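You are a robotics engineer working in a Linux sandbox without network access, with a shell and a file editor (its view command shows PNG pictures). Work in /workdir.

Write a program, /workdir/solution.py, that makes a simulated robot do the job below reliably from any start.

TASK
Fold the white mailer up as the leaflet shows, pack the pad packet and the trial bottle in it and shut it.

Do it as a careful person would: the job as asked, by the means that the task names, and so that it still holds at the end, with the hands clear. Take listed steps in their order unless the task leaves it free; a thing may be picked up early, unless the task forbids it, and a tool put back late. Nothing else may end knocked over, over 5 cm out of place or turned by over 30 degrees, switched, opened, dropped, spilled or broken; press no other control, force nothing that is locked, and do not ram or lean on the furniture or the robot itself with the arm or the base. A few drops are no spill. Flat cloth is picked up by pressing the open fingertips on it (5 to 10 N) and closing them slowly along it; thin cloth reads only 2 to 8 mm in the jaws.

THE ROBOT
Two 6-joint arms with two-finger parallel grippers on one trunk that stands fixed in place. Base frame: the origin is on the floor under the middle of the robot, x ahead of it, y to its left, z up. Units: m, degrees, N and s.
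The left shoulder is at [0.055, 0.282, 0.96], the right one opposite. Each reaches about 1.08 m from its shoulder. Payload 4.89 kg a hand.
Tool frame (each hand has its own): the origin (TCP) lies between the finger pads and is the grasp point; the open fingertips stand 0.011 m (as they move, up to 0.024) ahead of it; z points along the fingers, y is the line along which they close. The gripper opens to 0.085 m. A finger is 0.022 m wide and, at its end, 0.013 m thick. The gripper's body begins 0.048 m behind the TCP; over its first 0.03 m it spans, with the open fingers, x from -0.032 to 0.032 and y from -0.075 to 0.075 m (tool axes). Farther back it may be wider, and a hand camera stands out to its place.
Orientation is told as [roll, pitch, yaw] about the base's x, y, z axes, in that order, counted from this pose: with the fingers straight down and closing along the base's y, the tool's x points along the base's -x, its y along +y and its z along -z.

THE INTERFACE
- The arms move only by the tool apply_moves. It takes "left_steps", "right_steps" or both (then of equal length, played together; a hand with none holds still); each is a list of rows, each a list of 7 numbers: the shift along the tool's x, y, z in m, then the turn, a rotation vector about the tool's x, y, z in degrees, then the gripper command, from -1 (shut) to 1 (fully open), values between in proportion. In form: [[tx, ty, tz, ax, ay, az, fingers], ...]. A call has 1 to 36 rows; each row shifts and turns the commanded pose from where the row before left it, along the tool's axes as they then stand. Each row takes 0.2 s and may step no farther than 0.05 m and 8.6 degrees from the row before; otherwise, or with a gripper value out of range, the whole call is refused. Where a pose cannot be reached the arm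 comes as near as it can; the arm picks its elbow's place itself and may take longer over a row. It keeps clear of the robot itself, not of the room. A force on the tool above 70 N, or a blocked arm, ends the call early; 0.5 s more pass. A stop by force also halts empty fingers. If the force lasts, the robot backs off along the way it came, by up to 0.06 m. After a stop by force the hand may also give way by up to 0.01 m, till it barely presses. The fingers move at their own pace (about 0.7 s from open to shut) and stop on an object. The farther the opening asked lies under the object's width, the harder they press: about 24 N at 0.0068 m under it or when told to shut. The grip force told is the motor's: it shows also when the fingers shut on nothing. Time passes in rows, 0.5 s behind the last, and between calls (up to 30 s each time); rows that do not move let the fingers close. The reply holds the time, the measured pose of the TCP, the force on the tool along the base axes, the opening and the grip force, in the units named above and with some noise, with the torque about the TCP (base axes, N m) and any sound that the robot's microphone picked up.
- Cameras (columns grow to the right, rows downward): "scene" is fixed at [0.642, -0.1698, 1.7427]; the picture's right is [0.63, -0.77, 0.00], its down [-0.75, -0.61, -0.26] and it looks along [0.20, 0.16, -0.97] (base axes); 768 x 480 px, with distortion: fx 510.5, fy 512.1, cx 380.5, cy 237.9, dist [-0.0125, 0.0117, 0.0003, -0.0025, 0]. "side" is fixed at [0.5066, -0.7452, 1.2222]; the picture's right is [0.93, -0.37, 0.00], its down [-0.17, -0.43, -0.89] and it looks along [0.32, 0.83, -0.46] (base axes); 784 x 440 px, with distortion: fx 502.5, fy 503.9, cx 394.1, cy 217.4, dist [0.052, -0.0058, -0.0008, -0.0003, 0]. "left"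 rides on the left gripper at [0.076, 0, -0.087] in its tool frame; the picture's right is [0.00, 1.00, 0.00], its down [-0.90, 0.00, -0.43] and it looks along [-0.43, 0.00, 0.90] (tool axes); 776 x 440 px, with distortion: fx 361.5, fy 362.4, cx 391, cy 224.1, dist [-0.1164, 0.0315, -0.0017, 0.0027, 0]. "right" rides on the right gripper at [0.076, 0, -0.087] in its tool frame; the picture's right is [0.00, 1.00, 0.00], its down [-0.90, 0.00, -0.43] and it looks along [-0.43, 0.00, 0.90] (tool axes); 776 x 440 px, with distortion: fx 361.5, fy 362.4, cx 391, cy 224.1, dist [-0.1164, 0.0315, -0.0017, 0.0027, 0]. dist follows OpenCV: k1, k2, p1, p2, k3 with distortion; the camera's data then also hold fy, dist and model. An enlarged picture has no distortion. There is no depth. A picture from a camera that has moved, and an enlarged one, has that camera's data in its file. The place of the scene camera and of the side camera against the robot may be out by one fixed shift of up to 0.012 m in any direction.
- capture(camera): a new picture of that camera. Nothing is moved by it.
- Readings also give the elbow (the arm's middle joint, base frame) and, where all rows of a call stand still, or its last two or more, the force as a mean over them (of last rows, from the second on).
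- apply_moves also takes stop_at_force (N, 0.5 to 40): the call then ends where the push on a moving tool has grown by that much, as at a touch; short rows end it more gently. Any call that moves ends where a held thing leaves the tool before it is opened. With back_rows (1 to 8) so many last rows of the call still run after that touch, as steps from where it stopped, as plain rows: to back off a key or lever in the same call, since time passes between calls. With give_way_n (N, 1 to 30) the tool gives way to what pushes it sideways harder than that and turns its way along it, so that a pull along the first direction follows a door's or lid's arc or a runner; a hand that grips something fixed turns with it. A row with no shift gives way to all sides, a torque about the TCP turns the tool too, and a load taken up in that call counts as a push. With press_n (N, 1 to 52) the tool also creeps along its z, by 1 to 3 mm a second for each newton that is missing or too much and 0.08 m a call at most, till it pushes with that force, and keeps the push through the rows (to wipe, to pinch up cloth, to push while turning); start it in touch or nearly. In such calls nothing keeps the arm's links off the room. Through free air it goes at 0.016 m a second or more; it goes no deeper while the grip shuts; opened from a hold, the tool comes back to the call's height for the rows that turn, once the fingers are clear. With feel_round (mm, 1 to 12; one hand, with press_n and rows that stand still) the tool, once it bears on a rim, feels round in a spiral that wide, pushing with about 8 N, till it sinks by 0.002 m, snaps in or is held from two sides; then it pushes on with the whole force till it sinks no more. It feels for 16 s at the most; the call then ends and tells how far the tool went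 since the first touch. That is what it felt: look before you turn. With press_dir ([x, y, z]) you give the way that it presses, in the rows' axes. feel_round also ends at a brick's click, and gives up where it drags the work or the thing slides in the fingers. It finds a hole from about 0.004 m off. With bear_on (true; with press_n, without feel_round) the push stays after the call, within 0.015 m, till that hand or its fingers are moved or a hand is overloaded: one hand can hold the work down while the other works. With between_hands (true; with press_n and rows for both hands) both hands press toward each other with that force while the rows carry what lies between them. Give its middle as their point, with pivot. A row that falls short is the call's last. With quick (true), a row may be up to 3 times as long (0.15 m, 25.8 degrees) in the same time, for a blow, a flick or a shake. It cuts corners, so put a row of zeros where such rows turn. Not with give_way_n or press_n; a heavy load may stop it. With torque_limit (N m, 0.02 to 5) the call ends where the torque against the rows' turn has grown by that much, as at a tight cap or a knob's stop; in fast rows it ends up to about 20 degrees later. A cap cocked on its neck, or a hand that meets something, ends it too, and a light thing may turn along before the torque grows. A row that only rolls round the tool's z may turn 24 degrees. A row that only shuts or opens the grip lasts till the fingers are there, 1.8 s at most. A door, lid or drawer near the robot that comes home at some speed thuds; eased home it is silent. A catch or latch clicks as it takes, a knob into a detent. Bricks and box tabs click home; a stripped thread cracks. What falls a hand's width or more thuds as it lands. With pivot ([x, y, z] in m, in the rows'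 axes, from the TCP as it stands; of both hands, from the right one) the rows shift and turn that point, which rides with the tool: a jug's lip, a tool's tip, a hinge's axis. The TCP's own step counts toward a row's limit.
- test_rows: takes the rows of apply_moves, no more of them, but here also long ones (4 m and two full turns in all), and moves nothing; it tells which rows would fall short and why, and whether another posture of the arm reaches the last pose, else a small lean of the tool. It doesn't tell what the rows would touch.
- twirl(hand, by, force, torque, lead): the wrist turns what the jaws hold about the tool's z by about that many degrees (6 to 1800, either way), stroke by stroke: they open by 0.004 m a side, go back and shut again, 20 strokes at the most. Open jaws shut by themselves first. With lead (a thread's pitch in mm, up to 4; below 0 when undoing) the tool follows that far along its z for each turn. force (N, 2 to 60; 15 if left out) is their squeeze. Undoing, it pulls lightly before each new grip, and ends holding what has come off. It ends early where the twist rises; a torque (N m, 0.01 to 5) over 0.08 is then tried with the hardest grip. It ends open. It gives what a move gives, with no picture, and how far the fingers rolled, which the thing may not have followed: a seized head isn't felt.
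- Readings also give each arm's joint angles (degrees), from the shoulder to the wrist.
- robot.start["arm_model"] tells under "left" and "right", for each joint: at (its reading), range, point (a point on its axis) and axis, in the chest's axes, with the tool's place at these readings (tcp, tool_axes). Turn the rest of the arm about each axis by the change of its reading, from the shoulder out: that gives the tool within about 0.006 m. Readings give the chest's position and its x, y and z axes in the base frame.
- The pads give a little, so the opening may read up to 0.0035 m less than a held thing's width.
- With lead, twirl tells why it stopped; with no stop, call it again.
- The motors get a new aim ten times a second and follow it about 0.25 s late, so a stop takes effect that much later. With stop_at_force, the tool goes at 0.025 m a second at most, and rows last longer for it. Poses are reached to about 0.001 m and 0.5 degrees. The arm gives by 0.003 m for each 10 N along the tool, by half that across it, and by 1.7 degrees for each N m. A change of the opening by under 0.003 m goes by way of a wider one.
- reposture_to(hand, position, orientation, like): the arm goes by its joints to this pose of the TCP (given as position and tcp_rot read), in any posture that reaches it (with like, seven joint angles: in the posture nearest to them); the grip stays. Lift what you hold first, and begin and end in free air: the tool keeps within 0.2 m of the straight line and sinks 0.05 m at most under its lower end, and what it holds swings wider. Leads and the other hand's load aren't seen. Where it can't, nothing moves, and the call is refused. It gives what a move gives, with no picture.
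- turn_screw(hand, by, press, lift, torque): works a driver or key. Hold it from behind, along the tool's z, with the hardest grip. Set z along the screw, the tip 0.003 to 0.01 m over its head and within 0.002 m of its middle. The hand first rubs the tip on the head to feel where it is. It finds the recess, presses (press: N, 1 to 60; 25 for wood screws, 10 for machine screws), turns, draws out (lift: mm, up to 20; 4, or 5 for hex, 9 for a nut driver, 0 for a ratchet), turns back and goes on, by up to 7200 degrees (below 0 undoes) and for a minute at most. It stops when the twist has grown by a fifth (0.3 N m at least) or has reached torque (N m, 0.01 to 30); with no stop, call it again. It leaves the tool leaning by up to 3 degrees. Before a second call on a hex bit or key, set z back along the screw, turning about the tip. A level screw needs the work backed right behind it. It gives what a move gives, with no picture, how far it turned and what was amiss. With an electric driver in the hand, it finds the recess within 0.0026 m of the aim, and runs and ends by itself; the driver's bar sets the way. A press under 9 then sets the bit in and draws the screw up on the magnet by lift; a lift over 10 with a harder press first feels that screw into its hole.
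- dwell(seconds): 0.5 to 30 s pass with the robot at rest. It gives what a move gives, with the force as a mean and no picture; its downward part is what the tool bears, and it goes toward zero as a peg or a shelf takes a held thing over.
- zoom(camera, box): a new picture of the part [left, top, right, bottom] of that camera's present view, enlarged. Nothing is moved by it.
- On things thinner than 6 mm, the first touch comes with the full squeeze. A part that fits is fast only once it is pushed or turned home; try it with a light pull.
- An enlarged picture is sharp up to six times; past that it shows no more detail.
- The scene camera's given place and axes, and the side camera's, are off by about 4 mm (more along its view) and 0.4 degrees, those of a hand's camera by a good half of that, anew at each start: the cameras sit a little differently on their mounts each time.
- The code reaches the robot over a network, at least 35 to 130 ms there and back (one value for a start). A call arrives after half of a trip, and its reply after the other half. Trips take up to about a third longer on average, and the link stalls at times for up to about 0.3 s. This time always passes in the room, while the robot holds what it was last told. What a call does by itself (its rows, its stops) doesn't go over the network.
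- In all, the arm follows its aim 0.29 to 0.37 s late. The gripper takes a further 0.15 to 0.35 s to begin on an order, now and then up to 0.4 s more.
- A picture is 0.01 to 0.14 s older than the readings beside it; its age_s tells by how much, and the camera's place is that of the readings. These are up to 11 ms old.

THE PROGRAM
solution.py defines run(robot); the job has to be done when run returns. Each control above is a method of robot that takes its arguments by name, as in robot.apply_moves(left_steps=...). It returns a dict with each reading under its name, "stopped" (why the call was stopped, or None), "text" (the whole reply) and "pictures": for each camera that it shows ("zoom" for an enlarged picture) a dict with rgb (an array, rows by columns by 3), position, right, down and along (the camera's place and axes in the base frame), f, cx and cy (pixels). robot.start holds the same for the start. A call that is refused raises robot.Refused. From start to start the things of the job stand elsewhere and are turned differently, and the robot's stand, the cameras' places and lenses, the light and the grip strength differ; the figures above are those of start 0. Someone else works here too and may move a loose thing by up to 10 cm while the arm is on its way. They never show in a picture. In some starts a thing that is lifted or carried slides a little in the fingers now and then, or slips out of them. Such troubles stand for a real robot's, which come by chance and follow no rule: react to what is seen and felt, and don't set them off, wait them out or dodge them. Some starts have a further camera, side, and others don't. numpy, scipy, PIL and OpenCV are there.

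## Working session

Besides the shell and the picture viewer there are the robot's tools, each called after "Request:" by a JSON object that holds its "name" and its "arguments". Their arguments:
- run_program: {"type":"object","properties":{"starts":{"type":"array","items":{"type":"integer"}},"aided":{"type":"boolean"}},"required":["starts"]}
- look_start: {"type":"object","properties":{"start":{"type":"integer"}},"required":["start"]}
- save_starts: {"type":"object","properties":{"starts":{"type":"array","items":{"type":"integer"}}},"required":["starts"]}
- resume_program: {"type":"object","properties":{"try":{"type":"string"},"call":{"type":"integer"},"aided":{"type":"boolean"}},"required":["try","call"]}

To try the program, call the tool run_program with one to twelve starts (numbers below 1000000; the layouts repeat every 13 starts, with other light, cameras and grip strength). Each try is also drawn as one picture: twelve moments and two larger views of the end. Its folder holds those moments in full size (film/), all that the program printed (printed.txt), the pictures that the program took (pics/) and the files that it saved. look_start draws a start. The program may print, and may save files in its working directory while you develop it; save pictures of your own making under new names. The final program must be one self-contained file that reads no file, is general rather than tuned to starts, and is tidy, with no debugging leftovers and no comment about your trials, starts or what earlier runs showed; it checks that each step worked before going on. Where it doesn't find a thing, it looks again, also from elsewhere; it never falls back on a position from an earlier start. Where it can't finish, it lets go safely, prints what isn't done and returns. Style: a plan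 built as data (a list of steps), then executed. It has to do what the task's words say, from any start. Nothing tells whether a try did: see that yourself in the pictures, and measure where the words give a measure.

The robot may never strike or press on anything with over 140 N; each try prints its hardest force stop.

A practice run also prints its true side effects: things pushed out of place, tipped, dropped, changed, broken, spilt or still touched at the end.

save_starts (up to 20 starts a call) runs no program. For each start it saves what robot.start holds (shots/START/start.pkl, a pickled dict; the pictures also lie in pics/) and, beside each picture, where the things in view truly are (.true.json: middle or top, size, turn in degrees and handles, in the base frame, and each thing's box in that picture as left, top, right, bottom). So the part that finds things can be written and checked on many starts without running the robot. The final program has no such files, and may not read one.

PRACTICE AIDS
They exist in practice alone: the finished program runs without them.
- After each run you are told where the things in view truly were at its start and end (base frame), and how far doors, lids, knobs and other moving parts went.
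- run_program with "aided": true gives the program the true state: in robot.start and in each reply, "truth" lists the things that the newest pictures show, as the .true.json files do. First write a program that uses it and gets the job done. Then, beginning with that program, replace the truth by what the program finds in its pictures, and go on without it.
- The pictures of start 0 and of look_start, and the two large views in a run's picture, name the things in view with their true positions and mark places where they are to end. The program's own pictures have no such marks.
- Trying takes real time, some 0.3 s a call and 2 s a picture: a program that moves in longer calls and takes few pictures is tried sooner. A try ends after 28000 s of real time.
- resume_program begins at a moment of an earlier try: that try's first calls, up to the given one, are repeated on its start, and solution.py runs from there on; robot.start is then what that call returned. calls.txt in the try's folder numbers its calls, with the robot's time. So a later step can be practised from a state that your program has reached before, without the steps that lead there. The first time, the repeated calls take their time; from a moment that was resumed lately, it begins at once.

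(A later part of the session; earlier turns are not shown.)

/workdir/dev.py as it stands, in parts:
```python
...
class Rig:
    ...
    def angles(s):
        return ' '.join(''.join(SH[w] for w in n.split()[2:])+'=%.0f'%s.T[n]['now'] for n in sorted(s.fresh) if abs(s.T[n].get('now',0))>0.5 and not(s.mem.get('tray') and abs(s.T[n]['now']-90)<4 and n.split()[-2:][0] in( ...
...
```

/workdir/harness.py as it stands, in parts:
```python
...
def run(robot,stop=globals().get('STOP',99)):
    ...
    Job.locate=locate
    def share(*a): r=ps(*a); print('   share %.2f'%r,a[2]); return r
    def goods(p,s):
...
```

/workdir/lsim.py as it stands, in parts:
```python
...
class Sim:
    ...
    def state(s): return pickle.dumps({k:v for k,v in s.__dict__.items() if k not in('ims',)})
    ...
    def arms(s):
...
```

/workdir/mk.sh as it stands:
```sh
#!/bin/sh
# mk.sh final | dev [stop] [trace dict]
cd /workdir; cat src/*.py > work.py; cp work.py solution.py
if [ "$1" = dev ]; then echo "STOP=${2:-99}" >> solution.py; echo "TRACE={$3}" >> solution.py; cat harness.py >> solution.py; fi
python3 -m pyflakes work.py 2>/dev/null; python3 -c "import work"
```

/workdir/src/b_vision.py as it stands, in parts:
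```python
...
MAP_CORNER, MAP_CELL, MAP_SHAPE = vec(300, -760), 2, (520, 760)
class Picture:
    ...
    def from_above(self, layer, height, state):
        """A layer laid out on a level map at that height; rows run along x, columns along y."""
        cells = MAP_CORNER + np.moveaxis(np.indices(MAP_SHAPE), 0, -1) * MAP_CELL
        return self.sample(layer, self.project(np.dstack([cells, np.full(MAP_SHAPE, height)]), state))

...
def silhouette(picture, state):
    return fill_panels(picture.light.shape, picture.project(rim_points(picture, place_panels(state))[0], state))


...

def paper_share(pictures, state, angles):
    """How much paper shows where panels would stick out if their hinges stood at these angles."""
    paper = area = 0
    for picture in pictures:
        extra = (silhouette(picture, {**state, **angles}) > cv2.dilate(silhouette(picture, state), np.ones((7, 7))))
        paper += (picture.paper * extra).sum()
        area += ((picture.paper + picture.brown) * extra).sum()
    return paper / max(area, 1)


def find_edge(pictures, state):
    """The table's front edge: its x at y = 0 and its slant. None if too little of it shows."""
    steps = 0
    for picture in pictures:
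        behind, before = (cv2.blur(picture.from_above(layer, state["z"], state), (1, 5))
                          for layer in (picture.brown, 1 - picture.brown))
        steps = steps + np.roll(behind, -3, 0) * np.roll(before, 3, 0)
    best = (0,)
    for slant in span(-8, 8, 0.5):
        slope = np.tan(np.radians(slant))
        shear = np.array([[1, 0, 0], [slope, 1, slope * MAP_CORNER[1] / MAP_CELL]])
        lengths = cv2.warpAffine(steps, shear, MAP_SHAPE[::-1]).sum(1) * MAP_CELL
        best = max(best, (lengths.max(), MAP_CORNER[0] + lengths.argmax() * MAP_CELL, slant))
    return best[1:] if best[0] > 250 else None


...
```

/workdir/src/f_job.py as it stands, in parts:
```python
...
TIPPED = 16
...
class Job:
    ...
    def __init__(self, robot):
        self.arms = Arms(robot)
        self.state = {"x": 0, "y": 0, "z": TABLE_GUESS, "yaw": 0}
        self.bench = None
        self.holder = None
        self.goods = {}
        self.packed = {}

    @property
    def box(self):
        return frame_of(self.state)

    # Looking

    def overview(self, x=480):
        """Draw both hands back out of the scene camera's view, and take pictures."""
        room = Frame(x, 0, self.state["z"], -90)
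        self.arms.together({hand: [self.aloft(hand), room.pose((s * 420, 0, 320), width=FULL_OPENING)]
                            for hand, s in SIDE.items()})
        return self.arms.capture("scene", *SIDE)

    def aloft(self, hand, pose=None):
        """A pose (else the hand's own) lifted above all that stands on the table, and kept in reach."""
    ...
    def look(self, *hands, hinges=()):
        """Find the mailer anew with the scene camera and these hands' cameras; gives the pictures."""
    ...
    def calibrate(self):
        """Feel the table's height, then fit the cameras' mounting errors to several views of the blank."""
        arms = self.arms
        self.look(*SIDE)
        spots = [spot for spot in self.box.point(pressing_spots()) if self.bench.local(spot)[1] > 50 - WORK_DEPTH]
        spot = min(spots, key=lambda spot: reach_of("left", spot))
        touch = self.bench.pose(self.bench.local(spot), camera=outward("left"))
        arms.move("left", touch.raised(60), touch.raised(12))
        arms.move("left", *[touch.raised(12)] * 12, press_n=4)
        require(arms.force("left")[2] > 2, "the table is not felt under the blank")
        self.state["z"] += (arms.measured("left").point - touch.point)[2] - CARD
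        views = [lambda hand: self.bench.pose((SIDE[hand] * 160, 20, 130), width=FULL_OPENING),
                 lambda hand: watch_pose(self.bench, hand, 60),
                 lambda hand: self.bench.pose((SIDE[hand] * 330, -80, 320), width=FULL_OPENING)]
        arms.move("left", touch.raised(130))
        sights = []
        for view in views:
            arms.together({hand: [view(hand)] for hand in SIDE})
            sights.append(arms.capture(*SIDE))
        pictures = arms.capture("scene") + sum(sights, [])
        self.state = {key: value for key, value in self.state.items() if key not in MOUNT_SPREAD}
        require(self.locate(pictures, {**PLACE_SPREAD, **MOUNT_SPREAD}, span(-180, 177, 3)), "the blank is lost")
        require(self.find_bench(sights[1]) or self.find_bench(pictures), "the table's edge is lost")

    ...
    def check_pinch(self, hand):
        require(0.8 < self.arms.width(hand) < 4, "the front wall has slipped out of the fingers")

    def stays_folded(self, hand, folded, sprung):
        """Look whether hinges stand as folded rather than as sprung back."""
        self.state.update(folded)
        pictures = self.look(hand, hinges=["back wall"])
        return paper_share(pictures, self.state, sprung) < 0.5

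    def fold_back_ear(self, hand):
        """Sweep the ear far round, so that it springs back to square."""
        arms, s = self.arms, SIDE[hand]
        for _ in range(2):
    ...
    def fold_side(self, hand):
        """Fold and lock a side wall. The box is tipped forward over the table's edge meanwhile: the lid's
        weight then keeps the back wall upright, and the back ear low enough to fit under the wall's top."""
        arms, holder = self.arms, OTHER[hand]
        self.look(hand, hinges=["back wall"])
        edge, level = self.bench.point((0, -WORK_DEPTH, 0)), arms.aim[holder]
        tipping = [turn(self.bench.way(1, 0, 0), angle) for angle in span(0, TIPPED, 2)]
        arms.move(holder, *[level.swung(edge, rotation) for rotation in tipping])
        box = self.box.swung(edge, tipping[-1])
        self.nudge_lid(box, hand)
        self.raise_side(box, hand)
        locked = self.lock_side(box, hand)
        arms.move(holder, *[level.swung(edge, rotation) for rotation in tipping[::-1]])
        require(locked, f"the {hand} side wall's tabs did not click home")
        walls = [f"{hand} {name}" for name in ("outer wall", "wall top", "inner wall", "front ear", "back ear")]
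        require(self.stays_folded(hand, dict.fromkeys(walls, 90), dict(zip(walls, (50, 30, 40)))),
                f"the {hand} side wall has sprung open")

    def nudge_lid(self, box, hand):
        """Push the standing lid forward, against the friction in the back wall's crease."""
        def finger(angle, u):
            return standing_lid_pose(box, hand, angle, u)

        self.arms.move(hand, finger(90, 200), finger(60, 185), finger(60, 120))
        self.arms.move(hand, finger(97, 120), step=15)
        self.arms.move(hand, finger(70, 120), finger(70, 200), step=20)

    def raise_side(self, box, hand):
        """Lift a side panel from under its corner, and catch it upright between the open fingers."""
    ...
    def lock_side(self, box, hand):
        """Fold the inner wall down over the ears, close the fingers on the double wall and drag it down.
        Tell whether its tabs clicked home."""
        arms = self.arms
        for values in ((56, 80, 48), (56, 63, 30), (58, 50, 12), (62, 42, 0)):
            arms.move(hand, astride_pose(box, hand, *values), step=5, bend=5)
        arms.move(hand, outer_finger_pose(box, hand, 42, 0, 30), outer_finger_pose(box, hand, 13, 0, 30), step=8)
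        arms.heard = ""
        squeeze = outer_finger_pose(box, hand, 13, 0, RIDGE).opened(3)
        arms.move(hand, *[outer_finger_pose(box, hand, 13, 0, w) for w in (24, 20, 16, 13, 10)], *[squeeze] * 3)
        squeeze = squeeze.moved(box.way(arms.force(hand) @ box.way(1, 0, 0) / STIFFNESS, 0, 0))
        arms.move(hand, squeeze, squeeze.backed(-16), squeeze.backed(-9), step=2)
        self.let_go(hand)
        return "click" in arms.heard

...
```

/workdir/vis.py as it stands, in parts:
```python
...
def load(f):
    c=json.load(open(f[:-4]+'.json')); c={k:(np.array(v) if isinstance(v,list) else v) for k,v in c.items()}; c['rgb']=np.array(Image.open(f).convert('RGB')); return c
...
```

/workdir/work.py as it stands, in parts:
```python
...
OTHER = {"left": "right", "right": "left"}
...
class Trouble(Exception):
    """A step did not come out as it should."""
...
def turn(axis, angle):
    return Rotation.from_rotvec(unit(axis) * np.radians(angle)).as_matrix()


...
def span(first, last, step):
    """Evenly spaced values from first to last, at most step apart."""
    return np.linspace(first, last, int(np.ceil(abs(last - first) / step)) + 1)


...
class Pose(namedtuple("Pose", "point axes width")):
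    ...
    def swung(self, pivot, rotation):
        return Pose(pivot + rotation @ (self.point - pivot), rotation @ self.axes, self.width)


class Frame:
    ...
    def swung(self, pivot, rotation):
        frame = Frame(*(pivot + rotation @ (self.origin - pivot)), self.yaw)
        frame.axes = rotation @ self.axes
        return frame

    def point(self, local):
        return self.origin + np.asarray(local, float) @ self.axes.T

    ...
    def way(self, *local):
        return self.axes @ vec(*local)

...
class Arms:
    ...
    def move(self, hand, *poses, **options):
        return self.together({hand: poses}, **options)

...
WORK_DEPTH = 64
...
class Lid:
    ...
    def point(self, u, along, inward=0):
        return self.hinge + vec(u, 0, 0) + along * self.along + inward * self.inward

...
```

View /workdir/tmp/m.png

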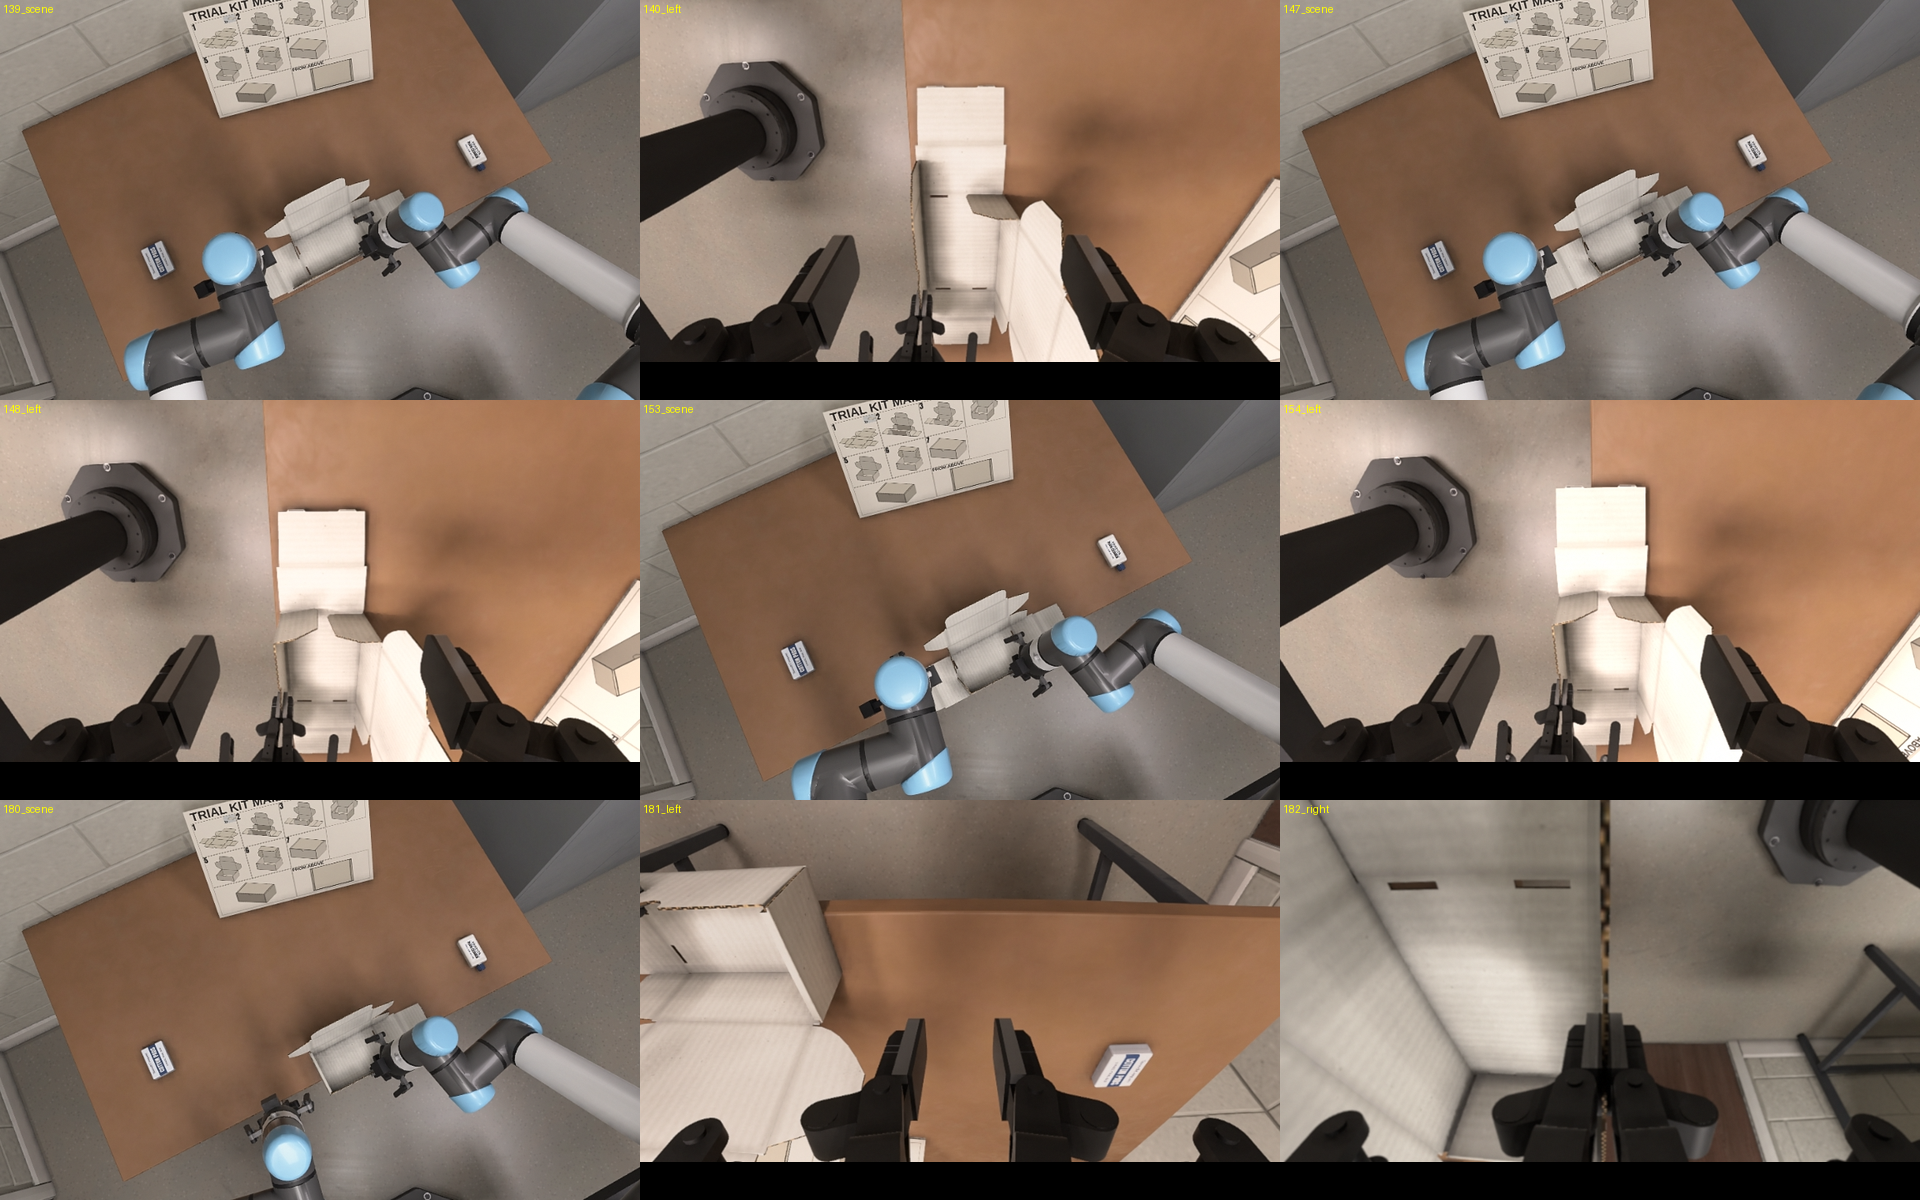

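```bash
cd /workdir; python3 -c "
from PIL import Image
a=Image.open('runs/054_start10/pics/181_left.png').crop((0,60,300,320)).resize((900,780),Image.LANCZOS)
b=Image.open('runs/054_start10/pics/182_right.png').resize((900,510),Image.LANCZOS)
W=Image.new('RGB',(1800,780)); W.paste(a,(0,0)); W.paste(b,(900,0)); W.save('tmp/m.png')"; python3 -c "
import json
d=json.load(open('/workdir/shots/0/pics/000_scene.true.json'))
for t in (d['things'] if isinstance(d,dict) else d): print(str(t)[:400])
" | head -12
```

```text
{'name': 'white mailer', 'centre': [0.729, -0.036, 0.741], 'size': [0.171, 0.107, 0.002], 'yaw': -55.0, 'tilt': 0, 'foot_top_z': [0.74, 0.742], 'box': [306, 262, 398, 324]}
{'name': 'pad packet', 'centre': [0.857, 0.331, 0.749], 'size': [0.08, 0.055, 0.019], 'yaw': 96.0, 'tilt': 0, 'foot_top_z': [0.74, 0.759], 'box': [235, 115, 281, 156]}
{'name': 'white mailer inside', 'top': [0.732, -0.034, 0.742], 'size': [0.132, 0.081], 'yaw': -55.0}
{'name': 'trial bottle', 'centre': [0.777, -0.314, 0.75], 'size': [0.095, 0.046, 0.02], 'yaw': 146.0, 'tilt': 0, 'foot_top_z': [0.74, 0.76], 'box': [458, 347, 511, 382]}
{'name': 'white mailer left inner wall', 'centre': [0.623, 0.117, 0.741], 'handles': [[0.609, 0.137, 0.741]], 'moves': 'turns', 'axis': [0.82, 0.57, 0.0], 'pivot': [0.641, 0.091, 0.741], 'now': -0.0, 'shut_open': [90.0, 0.0], 'box': [239, 260, 277, 313]}
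{'name': 'white mailer left wall top', 'centre': [0.642, 0.089, 0.741], 'moves': 'turns', 'axis': [0.82, 0.57, 0.0], 'pivot': [0.644, 0.087, 0.741], 'now': -0.0, 'shut_open': [90.0, 0.0], 'box': [271, 261, 280, 313]}
{'name': 'white mailer right front ear', 'centre': [0.721, -0.172, 0.741], 'handles': [[0.734, -0.184, 0.741]], 'moves': 'turns', 'axis': [-0.82, -0.57, 0.0], 'pivot': [0.706, -0.154, 0.741], 'now': -0.0, 'shut_open': [90.0, 0.0], 'box': [391, 325, 419, 358]}
{'name': 'white mailer left outer wall', 'centre': [0.662, 0.061, 0.741], 'moves': 'turns', 'axis': [0.82, 0.57, 0.0], 'pivot': [0.68, 0.034, 0.741], 'now': -0.0, 'shut_open': [90.0, 0.0], 'box': [272, 260, 312, 317]}
{'name': 'white mailer left back ear', 'centre': [0.737, 0.1, 0.741], 'handles': [[0.723, 0.112, 0.741]], 'moves': 'turns', 'axis': [0.82, 0.57, 0.0], 'pivot': [0.752, 0.081, 0.741], 'now': 0.0, 'shut_open': [90.0, 0.0], 'box': [289, 232, 317, 262]}
{'name': 'white mailer front wall', 'centre': [0.659, -0.085, 0.741], 'moves': 'turns', 'axis': [-0.57, 0.82, 0.0], 'pivot': [0.685, -0.067, 0.741], 'now': 0.0, 'shut_open': [90.0, 0.0], 'box': [303, 317, 394, 358]}
{'name': 'white mailer left lid wing', 'centre': [0.811, 0.145, 0.741], 'handles': [[0.806, 0.17, 0.741]], 'moves': 'turns', 'axis': [0.82, 0.57, 0.0], 'pivot': [0.824, 0.124, 0.741], 'now': 0.0, 'shut_open': [90.0, 0.0], 'box': [295, 185, 325, 231]}
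{'name': 'white mailer left front ear', 'centre': [0.599, 0.004, 0.741], 'handles': [[0.592, 0.021, 0.741]], 'moves': 'turns', 'axis': [0.82, 0.57, 0.0], 'pivot': [0.611, -0.016, 0.741], 'now': -0.0, 'shut_open': [90.0, 0.0], 'box': [279, 317, 307, 350]}
```

View /workdir/tmp/m.png

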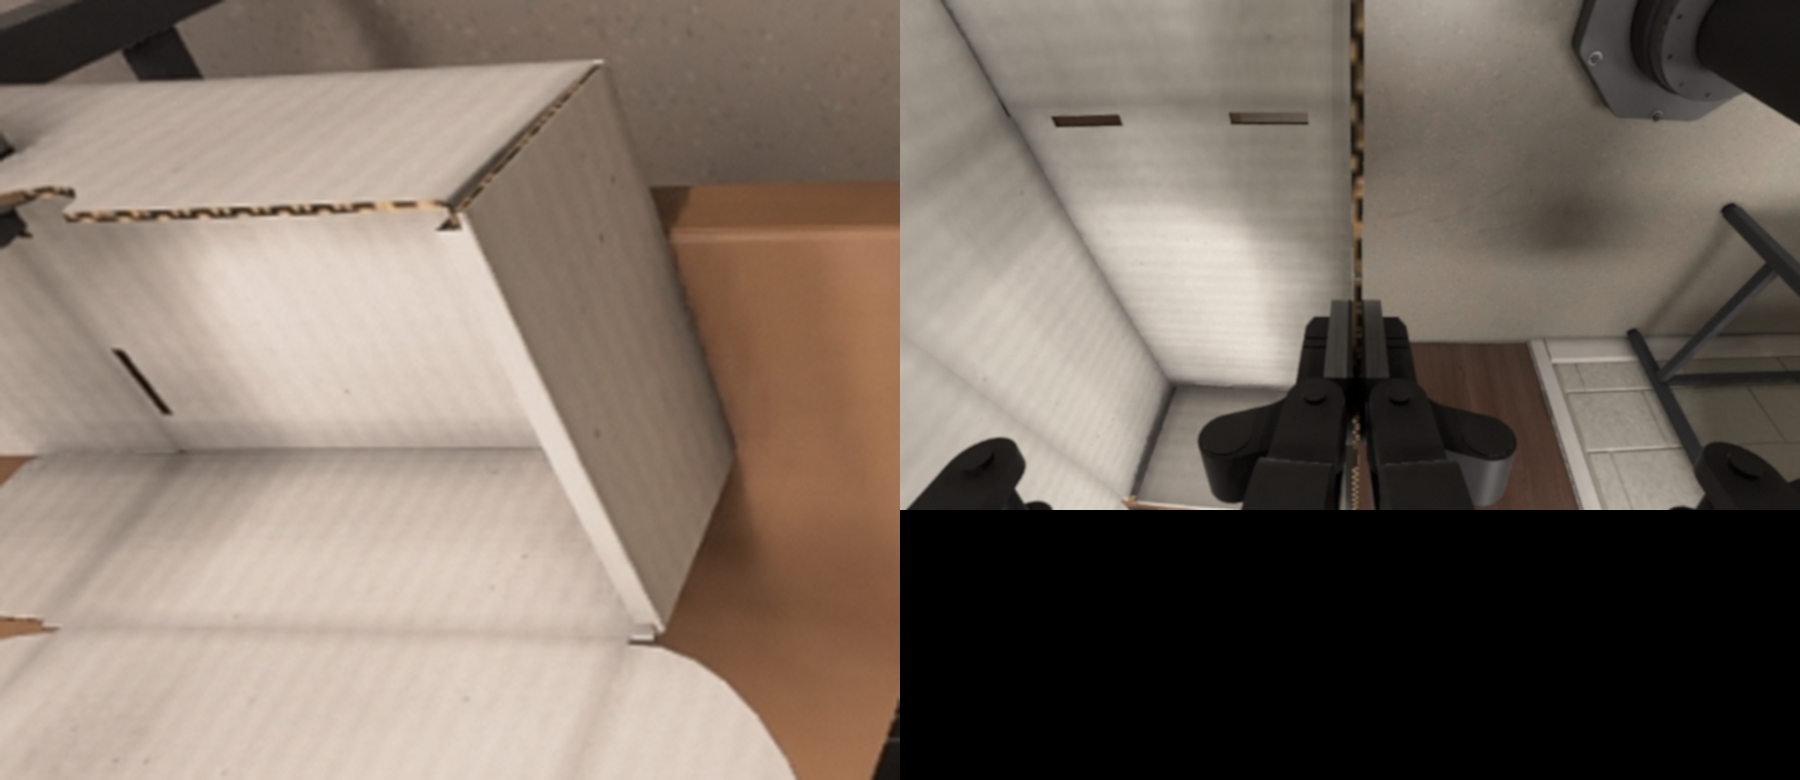

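```bash
cd /workdir; python3 - <<'E'
import re
p='src/b_vision.py'; s=open(p).read()
a=s.index('def paper_share'); b=s.index('def find_edge')
s=s[:a]+'''def paper_share(pictures, state, angles, edge):
    """How much of the table (beyond x = edge) paper hides where panels would stick out at these hinge angles."""
    beyond = int((edge - MAP_CORNER[0]) / MAP_CELL) + 5
    sums = np.zeros(2)
    for picture in pictures:
        extra = silhouette(picture, {**state, **angles}) > cv2.dilate(silhouette(picture, state), np.ones((7, 7)))
        sums += [picture.from_above(layer * extra, state["z"], state)[beyond:].sum()
                 for layer in (picture.paper, picture.brown)]
    return sums[0] / max(sums.sum(), 1)


'''+s[b:]
open(p,'w').write(s)
p='src/f_job.py'; s=open(p).read()
s=s.replace('''        pictures = self.look(hand, hinges=["back wall"])
        return paper_share(pictures, self.state, sprung) < 0.5
''','''        pictures = self.look(hand, hinges=["back wall"])
        if paper_share(pictures, self.state, sprung, self.edge[0]) < 0.5:
            return True
        self.state.update(sprung)
        return False
''')
s=s.replace('''    # Looking

''','''    @property
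    def edge(self):
        return self.bench.point((0, -WORK_DEPTH, 0))

    # Looking

''')
a=s.index('        arms, holder = self.arms, OTHER[hand]\n        self.look(hand'); b=s.index('    def nudge_lid')
s=s[:a]+'''        arms, holder = self.arms, OTHER[hand]
        walls = [f"{hand} {name}" for name in ("outer wall", "wall top", "inner wall", "front ear", "back ear")]
        tipping = [turn(self.bench.way(1, 0, 0), angle) for angle in span(0, TIPPED, 2)]
        self.look(hand, hinges=["back wall"])
        for tries_left in (2, 1, 0):
            level = arms.aim[holder]
            arms.move(holder, *[level.swung(self.edge, rotation) for rotation in tipping])
            box = self.box.swung(self.edge, tipping[-1])
            self.nudge_lid(box, hand)
            self.raise_side(box, hand)
            clicked = self.lock_side(box, hand)
            arms.move(holder, *[level.swung(self.edge, rotation) for rotation in tipping[::-1]])
            self.check_pinch(holder)
            stands = self.stays_folded(hand, dict.fromkeys(walls, 90), dict(zip(walls, (50, 35, 60))))
            if stands and (clicked or not tries_left):
                return
        raise Trouble(f"the {hand} side wall springs open")

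'''+s[b:]
s=s.replace('''        arms = self.arms
        for values in ((56, 80, 48)''','''        arms = self.arms
        arms.heard = ""
        for values in ((56, 80, 48)''').replace('''step=8)
        arms.heard = ""
        squeeze''','''step=8)
        squeeze''')
open(p,'w').write(s)
E
sed -i "s/print('   share %.2f'%r,a\[2\])/print('   share %.2f'%r,list(a[2])[0])/" harness.py
./mk.sh dev 99 "18:('scene',),19:('scene',),20:('scene',),21:('scene',),22:('scene',)"
```

```text
(no output)
```

Request:
{"name": "run_program", "arguments": {"starts": [4,10], "aided": true}}

```text
start 4: the program ran to its end; ended at 388 s after 203 calls; force stops 0; side effects: mailer front is still touched; picture: runs/055_start4/film.png
truly, at the start (base frame, m): white mailer middle [0.749, 0.106, 0.741], turned -92.0 degrees; pad packet middle [0.916, 0.352, 0.749], turned -1.0 degrees; white mailer inside top [0.753, 0.106, 0.742], turned -92.0 degrees; trial bottle middle [0.661, -0.228, 0.75], turned -73.0 degrees; white mailer right front ear middle [0.662, 0.002, 0.741], turned to -0.0 degrees (shut 90.0, open 0.0); white mailer right inner wall middle [0.743, -0.08, 0.741], turned to 0.0 degrees (shut 90.0, open 0.0); white mailer right wall top middle [0.744, -0.046, 0.741], turned to 0.0 degrees (shut 90.0, open 0.0); white mailer right outer wall middle [0.745, -0.012, 0.741], turned to -0.0 degrees (shut 90.0, open 0.0); white mailer front wall middle [0.664, 0.109, 0.741], turned to 0.0 degrees (shut 90.0, open 0.0); white mailer right back ear middle [0.829, -0.003, 0.741], turned to 0.0 degrees (shut 90.0, open 0.0)
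truly, at the end (base frame, m): white mailer middle [0.604, -0.003, 0.742], turned -89.0 degrees; pad packet middle [0.897, 0.44, 0.749], turned 0.0 degrees; white mailer inside top [0.608, -0.003, 0.743], turned -89.0 degrees; trial bottle middle [0.7, -0.379, 0.75], turned 0.0 degrees; white mailer right front ear middle [0.552, -0.111, 0.772], turned to 0.6 degrees (shut 90.0, open 0.0); white mailer front wall middle [0.551, -0.004, 0.774], turned to 88.9 degrees (shut 90.0, open 0.0); white mailer right outer wall middle [0.606, -0.121, 0.742], turned to 0.3 degrees (shut 90.0, open 0.0); white mailer right back ear middle [0.659, -0.109, 0.771], turned to 0.2 degrees (shut 90.0, open 0.0); white mailer right wall top middle [0.606, -0.155, 0.742], turned to 0.7 degrees (shut 90.0, open 0.0); white mailer right lid wing middle [0.657, -0.104, 0.858], turned to 0.2 degrees (shut 90.0, open 0.0); white mailer back wall middle [0.658, -0.002, 0.773], turned to 91.2 degrees (shut 90.0, open 0.0); white mailer lid middle [0.656, -0.002, 0.857], turned to 1.2 degrees (shut 90.0, open 0.0); white mailer right inner wall middle [0.607, -0.189, 0.742], turned to 0.0 degrees (shut 90.0, open 0.0); white mailer left front ear middle [0.573, 0.08, 0.773], turned to 89.5 degrees (shut 90.0, open 0.0); white mailer left wall top middle [0.604, 0.081, 0.806], turned to 88.8 degrees (shut 90.0, open 0.0); white mailer left inner wall middle [0.604, 0.078, 0.774], turned to 91.4 degrees (shut 90.0, open 0.0)
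truly, parts that move: white mailer right front ear turns from 90 (shut) to 0 (open) degrees: -0 at the start, -0 to 0.8 on the way, 0.6 at the end; white mailer right inner wall turns from 90 (shut) to 0 (open) degrees: 0 at the start, 0 to 0 on the way, 0 at the end; white mailer right wall top turns from 90 (shut) to 0 (open) degrees: 0 at the start, 0 to 1.1 on the way, 0.7 at the end; white mailer right outer wall turns from 90 (shut) to 0 (open) degrees: -0 at the start, -3.3 to 1 on the way, 0.3 at the end; white mailer front wall turns from 90 (shut) to 0 (open) degrees: 0 at the start, -69.7 to 89.6 on the way, 88.9 at the end; white mailer right back ear turns from 90 (shut) to 0 (open) degrees: 0 at the start, -5.6 to 0.7 on the way, 0.2 at the end; white mailer left front ear turns from 90 (shut) to 0 (open) degrees: -0 at the start, -0 to 166 on the way, 89.5 at the end; white mailer left inner wall turns from 90 (shut) to 0 (open) degrees: 0 at the start, 0 to 105.9 on the way, 91.4 at the end
1.7 0.1] 0.0
== 4 lay the blank ready and grasp its front wall  call 66 t=85.8 real=147 drift [-0.4 -0.7 -1. ] [-2.7 -0.2 -1.7] w 84.7 85.3
   fit #70 q=0.90 [748.3 106.2 740.  -91.7] {} err [-0.2 -0.7  0.3] tilt 0 | 
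   force 73 [ 1.2  4.8 13.3] [ 3.2  2.2 11.8]
   fit #78 q=0.13 [749.2 104.1 740.  -92.4] {} err [-84.8  64.7   0.6] tilt 0 | 
   fit #78 q=0.90 [681.1  22.3 740.  -92.5] {} err [-0.3  0.1  0.5] tilt 0 | 
   fit #86 q=0.89 [657.9  -0.9 740.  -89.2] {} err [-0.1 -0.1 -0.2] tilt 0 | 
== 5 raise the front and back walls  call 90 t=117.9 real=208 drift [-0.3 -2.1 -1.9] [-0.4 -0.9  1.5] w 85.0 1.8
   force 93 [1.7 0.7 6.5] [ 1.2  7.5 18.7]
   force 94 [-0.2  0.3  0.3] [ 3.3  3.8 18.4]
   force 97 [-0.1  0.8 -0.1] [-0.9  1.1 20.3]
   fit #106 q=0.57 [657.5  -1.  740.  -89.3] {'back wall': 65} err [ 0.  -0.5 -0.3] tilt 1 | Bw=67 Fw=89
== 6 fold the left back ear in  call 107 t=179.5 real=329 drift [ 0.6 -2.6 -1.6] [ 0.5 -0.5 -0. ] w 85.5 1.8
   fit #114 q=0.49 [657.7  -0.8 740.  -89.3] {'back wall': 78} err [-0.2 -0.3 -0.3] tilt 1 | Bw=80 Fw=89 LBe=83
   share 0.18 left back ear
== 7 fold the left front ear in  call 115 t=198.5 real=374 drift [-0.6 -0.8  0.9] [ 0.4 -0.5 -0. ] w 84.7 1.8
   fit #121 q=0.50 [657.6  -0.6 740.  -89.3] {'back wall': 79} err [-0.4 -0.4 -0.3] tilt 1 | Bw=80 Fw=89 LBe=83 LFe=87
   share 0.00 left front ear
== 8 draw the box to the table's edge  call 122 t=215.2 real=412 drift [ 0.6 -0.3  0.1] [ 0.5 -0.5 -0. ] w 84.5 1.8
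== 9 fold and lock the left side wall  call 124 t=218.9 real=421 drift [ 0.5 -0.3  0.1] [2.1 0.7 1.2] w 84.5 1.8
   fit #127 q=0.56 [605.2  -2.5 740.  -89.3] {'back wall': 78} err [-0.5 -0.8 -0.3] tilt 1 | Bw=80 Fw=88 LBe=83 LFe=87
   stop 141 stopped in row 3 (left hand): the held thing left the tool; the commanded pose is now the measured one
   heard 145 click, click
   fit #152 q=0.40 [603.9  -3.2 740.  -89. ] {'back wall': 86} err [ 0.2 -0.1 -0. ] tilt 1 | Bw=86 Fw=88 LBe=83 LFe=90 Liw=92 Lwt=88
   share 0.58 left outer wall
   fit #176 q=0.33 [604.1  -3.1 740.  -89.4] {'back wall': 91} err [ 1.1 -0.9 -0.4] tilt 1 | Bw=91 Fw=88 LBe=83 LFe=90 Liw=92 Lwt=89
   share 0.53 left outer wall
   fit #200 q=0.31 [604.5  -4.2 740.  -89.2] {'back wall': 91} err [ 1.2  0.4 -0.2] tilt 1 | Bw=91 Fw=89 LBe=83 LFe=90 Liw=91 Lwt=89
   share 0.55 left outer wall
FAILED Trouble('the left side wall springs open') [('fold_side', 'raise Trouble(f"the {hand} side wall springs open")')]
Bw=91 Fw=89 LBe=83 LFe=90 Liw=91 Lwt=89

start 10: the program ran to its end; ended at 657 s after 367 calls; force stops 0; side effects: none; picture: runs/055_start10/film.png
truly, at the start (base frame, m): white mailer middle [0.854, -0.095, 0.741], turned 80.0 degrees; pad packet middle [0.965, 0.397, 0.749], turned 86.0 degrees; white mailer inside top [0.85, -0.094, 0.742], turned 80.0 degrees; trial bottle middle [0.8, -0.43, 0.75], turned 179.0 degrees; white mailer left lid wing middle [0.669, -0.166, 0.741], turned to 0.0 degrees (shut 90.0, open 0.0); white mailer left back ear middle [0.753, -0.186, 0.741], turned to 0.0 degrees (shut 90.0, open 0.0); white mailer left inner wall middle [0.822, -0.278, 0.741], turned to 0.0 degrees (shut 90.0, open 0.0); white mailer left wall top middle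 [0.828, -0.245, 0.741], turned to 0.0 degrees (shut 90.0, open 0.0); white mailer tuck flap middle [0.607, -0.052, 0.741], turned to -0.0 degrees (shut 90.0, open 0.0); white mailer left outer wall middle [0.834, -0.211, 0.741], turned to -0.0 degrees (shut 90.0, open 0.0); white mailer lid middle [0.687, -0.066, 0.741], turned to -0.0 degrees (shut 90.0, open 0.0)
truly, at the end (base frame, m): white mailer middle [0.785, -0.003, 0.741], turned -94.0 degrees; pad packet middle [0.79, 0.031, 0.751], turned -4.0 degrees; white mailer inside top [0.789, -0.003, 0.742], turned -94.0 degrees; trial bottle middle [0.785, -0.042, 0.752], turned 174.0 degrees
truly, parts that move: white mailer left lid wing turns from 90 (shut) to 0 (open) degrees: 0 at the start, 0 to 103.9 on the way, 88.6 at the end; white mailer left back ear turns from 90 (shut) to 0 (open) degrees: 0 at the start, 0 to 159.3 on the way, 89.5 at the end; white mailer left inner wall turns from 90 (shut) to 0 (open) degrees: 0 at the start, -0.1 to 105.3 on the way, 91.5 at the end; white mailer left wall top turns from 90 (shut) to 0 (open) degrees: 0 at the start, 0 to 103.1 on the way, 88.3 at the end; white mailer tuck flap turns from 90 (shut) to 0 (open) degrees: -0 at the start, -0 to 120.3 on the way, 88.6 at the end; white mailer left outer wall turns from 90 (shut) to 0 (open) degrees: -0 at the start, -0 to 90.4 on the way, 89.6 at the end; white mailer lid turns from 90 (shut) to 0 (open) degrees: -0 at the start, -0.3 to 92.8 on the way, 91 at the end; white mailer back wall turns from 90 (shut) to 0 (open) degrees: -0 at the start, -0.1 to 144.9 on the way, 91.2 at the end
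Bw=90 Fw=88 Llidwg=88 Lwt=88 lid=64 RBe=90 RFe=90 Riw=92 Rlidwg=103 Row=90 Rwt=88 tuck=103
  .339 L1212 ('r', array([0., 0., 1.]), 11.0) [5.5 0.  0.9] -3.5 0 Bw=90 Fw=88 LBe=90 LFe=90 Liw=92 Llidwg=88 Low=90 Lwt=88 lid=64 Rlidwg=103 Rwt=88 tuck=103
  .341 L1213 ('l', array([-1., -1.,  4.]), 0.0) [ 4.5 -2.   0.9] -3.5 0 Bw=90 Fw=88 LFe=90 Liw=92 Llidwg=89 Low=90 Lwt=88 lid=93 Riw=92 Rlidwg=103 Rwt=88 tuck=87
  .343 L1214 ('l', array([ 0., -0.,  0.]), 0.0) [ 4.5 -2.   0.9] -3.5 0 Fw=88 Liw=92 Llidwg=89 Lwt=88 lid=93 RBe=90 RFe=90 Riw=92 Rlidwg=103 Row=90 Rwt=88 tuck=87
  .345 L760 ('l', array([-0.,  0.,  0.]), 85.2) ('r', array([ 0., -0., -1.]), 85.3) [ 4.5 -2.   0.9] -3.5 0 LBe=90 LFe=90 Liw=92 Llidwg=89 Low=90 Lwt=88 RBe=90 RFe=90 Riw=92 Rlidwg=103 Row=90 Rwt=88
   fit #348 q=0.61 [785.1  -1.9 740.1 -92.4] {'back wall': 90, 'lid': 119} err [-0.2  2.1  0.6] tilt 0 | LBe=90 LFe=90 Liw=92 Llidwg=89 Low=90 Lwt=88 RBe=90 RFe=90 Riw=92 Rlidwg=103 Row=90 Rwt=88
== 22 square the box up  call 349 t=636.3 real=1475 drift [-0.4  1.1 -0.3] [ 1.  -0.2  0.9] w 85.2 85.3
  .351 L1226 ('l', array([-0.,  0.,  1.]), 0.0) ('r', array([-1.,  0., -0.]), 0.2) [ 0.2 -2.1  0.9] -0.6 0 Bw=90 Fw=88 LFe=90 Liw=92 Llidwg=89 Lwt=88 lid=93 RBe=90 RFe=90 Rlidwg=103 Rwt=88 tuck=87
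  .353 L1228 ('l', array([ 1., -0.,  0.]), 0.0) ('r', array([-0.,  0.,  0.]), 0.2) [0.9 4.  0.9] -1.6 0 Bw=90 Fw=88 LFe=90 Liw=92 Llidwg=89 Lwt=88 lid=93 RBe=90 Riw=92 Rlidwg=103 Rwt=88 tuck=87
  .355 L1229 ('r', array([-1.,  8., -0.]), 0.2) [2.1 0.  0.9] -1.6 0 Bw=91 Fw=89 LFe=90 Liw=92 Llidwg=89 Lwt=88 lid=91 RBe=90 Riw=92 Rlidwg=103 Rwt=88 tuck=89
  .357 L1230 ('l', array([-0.,  0., -0.]), 0.0) ('r', array([1., 1., 1.]), 0.2) [ 1.1 -0.   0.9] -1.6 0 Fw=89 LFe=90 Liw=92 Llidwg=89 Low=90 Lwt=88 lid=91 RBe=90 Riw=92 Rlidwg=103 Row=90 Rwt=88
  .359 L760 ('l', array([ 1., -0.,  0.]), 85.5) ('r', array([-0., -1., -0.]), 85.3) [ 1.1 -0.   0.9] -1.6 0 LBe=90 LFe=90 Liw=92 Llidwg=89 Low=90 Lwt=88 RBe=90 RFe=90 Riw=92 Rlidwg=103 Row=90 Rwt=88
   fit #362 q=0.73 [785.1  -2.7 740.1 -94. ] {'back wall': 91, 'lid': 87} err [-0.4  0.1  0. ] tilt 0 | LBe=90 LFe=90 Liw=92 Llidwg=89 Low=90 Lwt=88 RBe=90 RFe=90 Riw=92 Rlidwg=103 Row=90 Rwt=88
== 23 take the hands away  call 363 t=652.9 real=1514 drift [-0.2  0.9 -0.3] [ 1.4 -0.8  0.4] w 85.5 85.3
END LBe=90 LFe=90 Liw=92 Llidwg=89 Low=90 Lwt=88 RBe=90 RFe=90 Riw=92 Rlidwg=103 Row=90 Rwt=88 {'pad packet': array([-33.9,   2.5,  10.9]), 'trial bottle': array([39.3,  2.6, 11.9])}
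```

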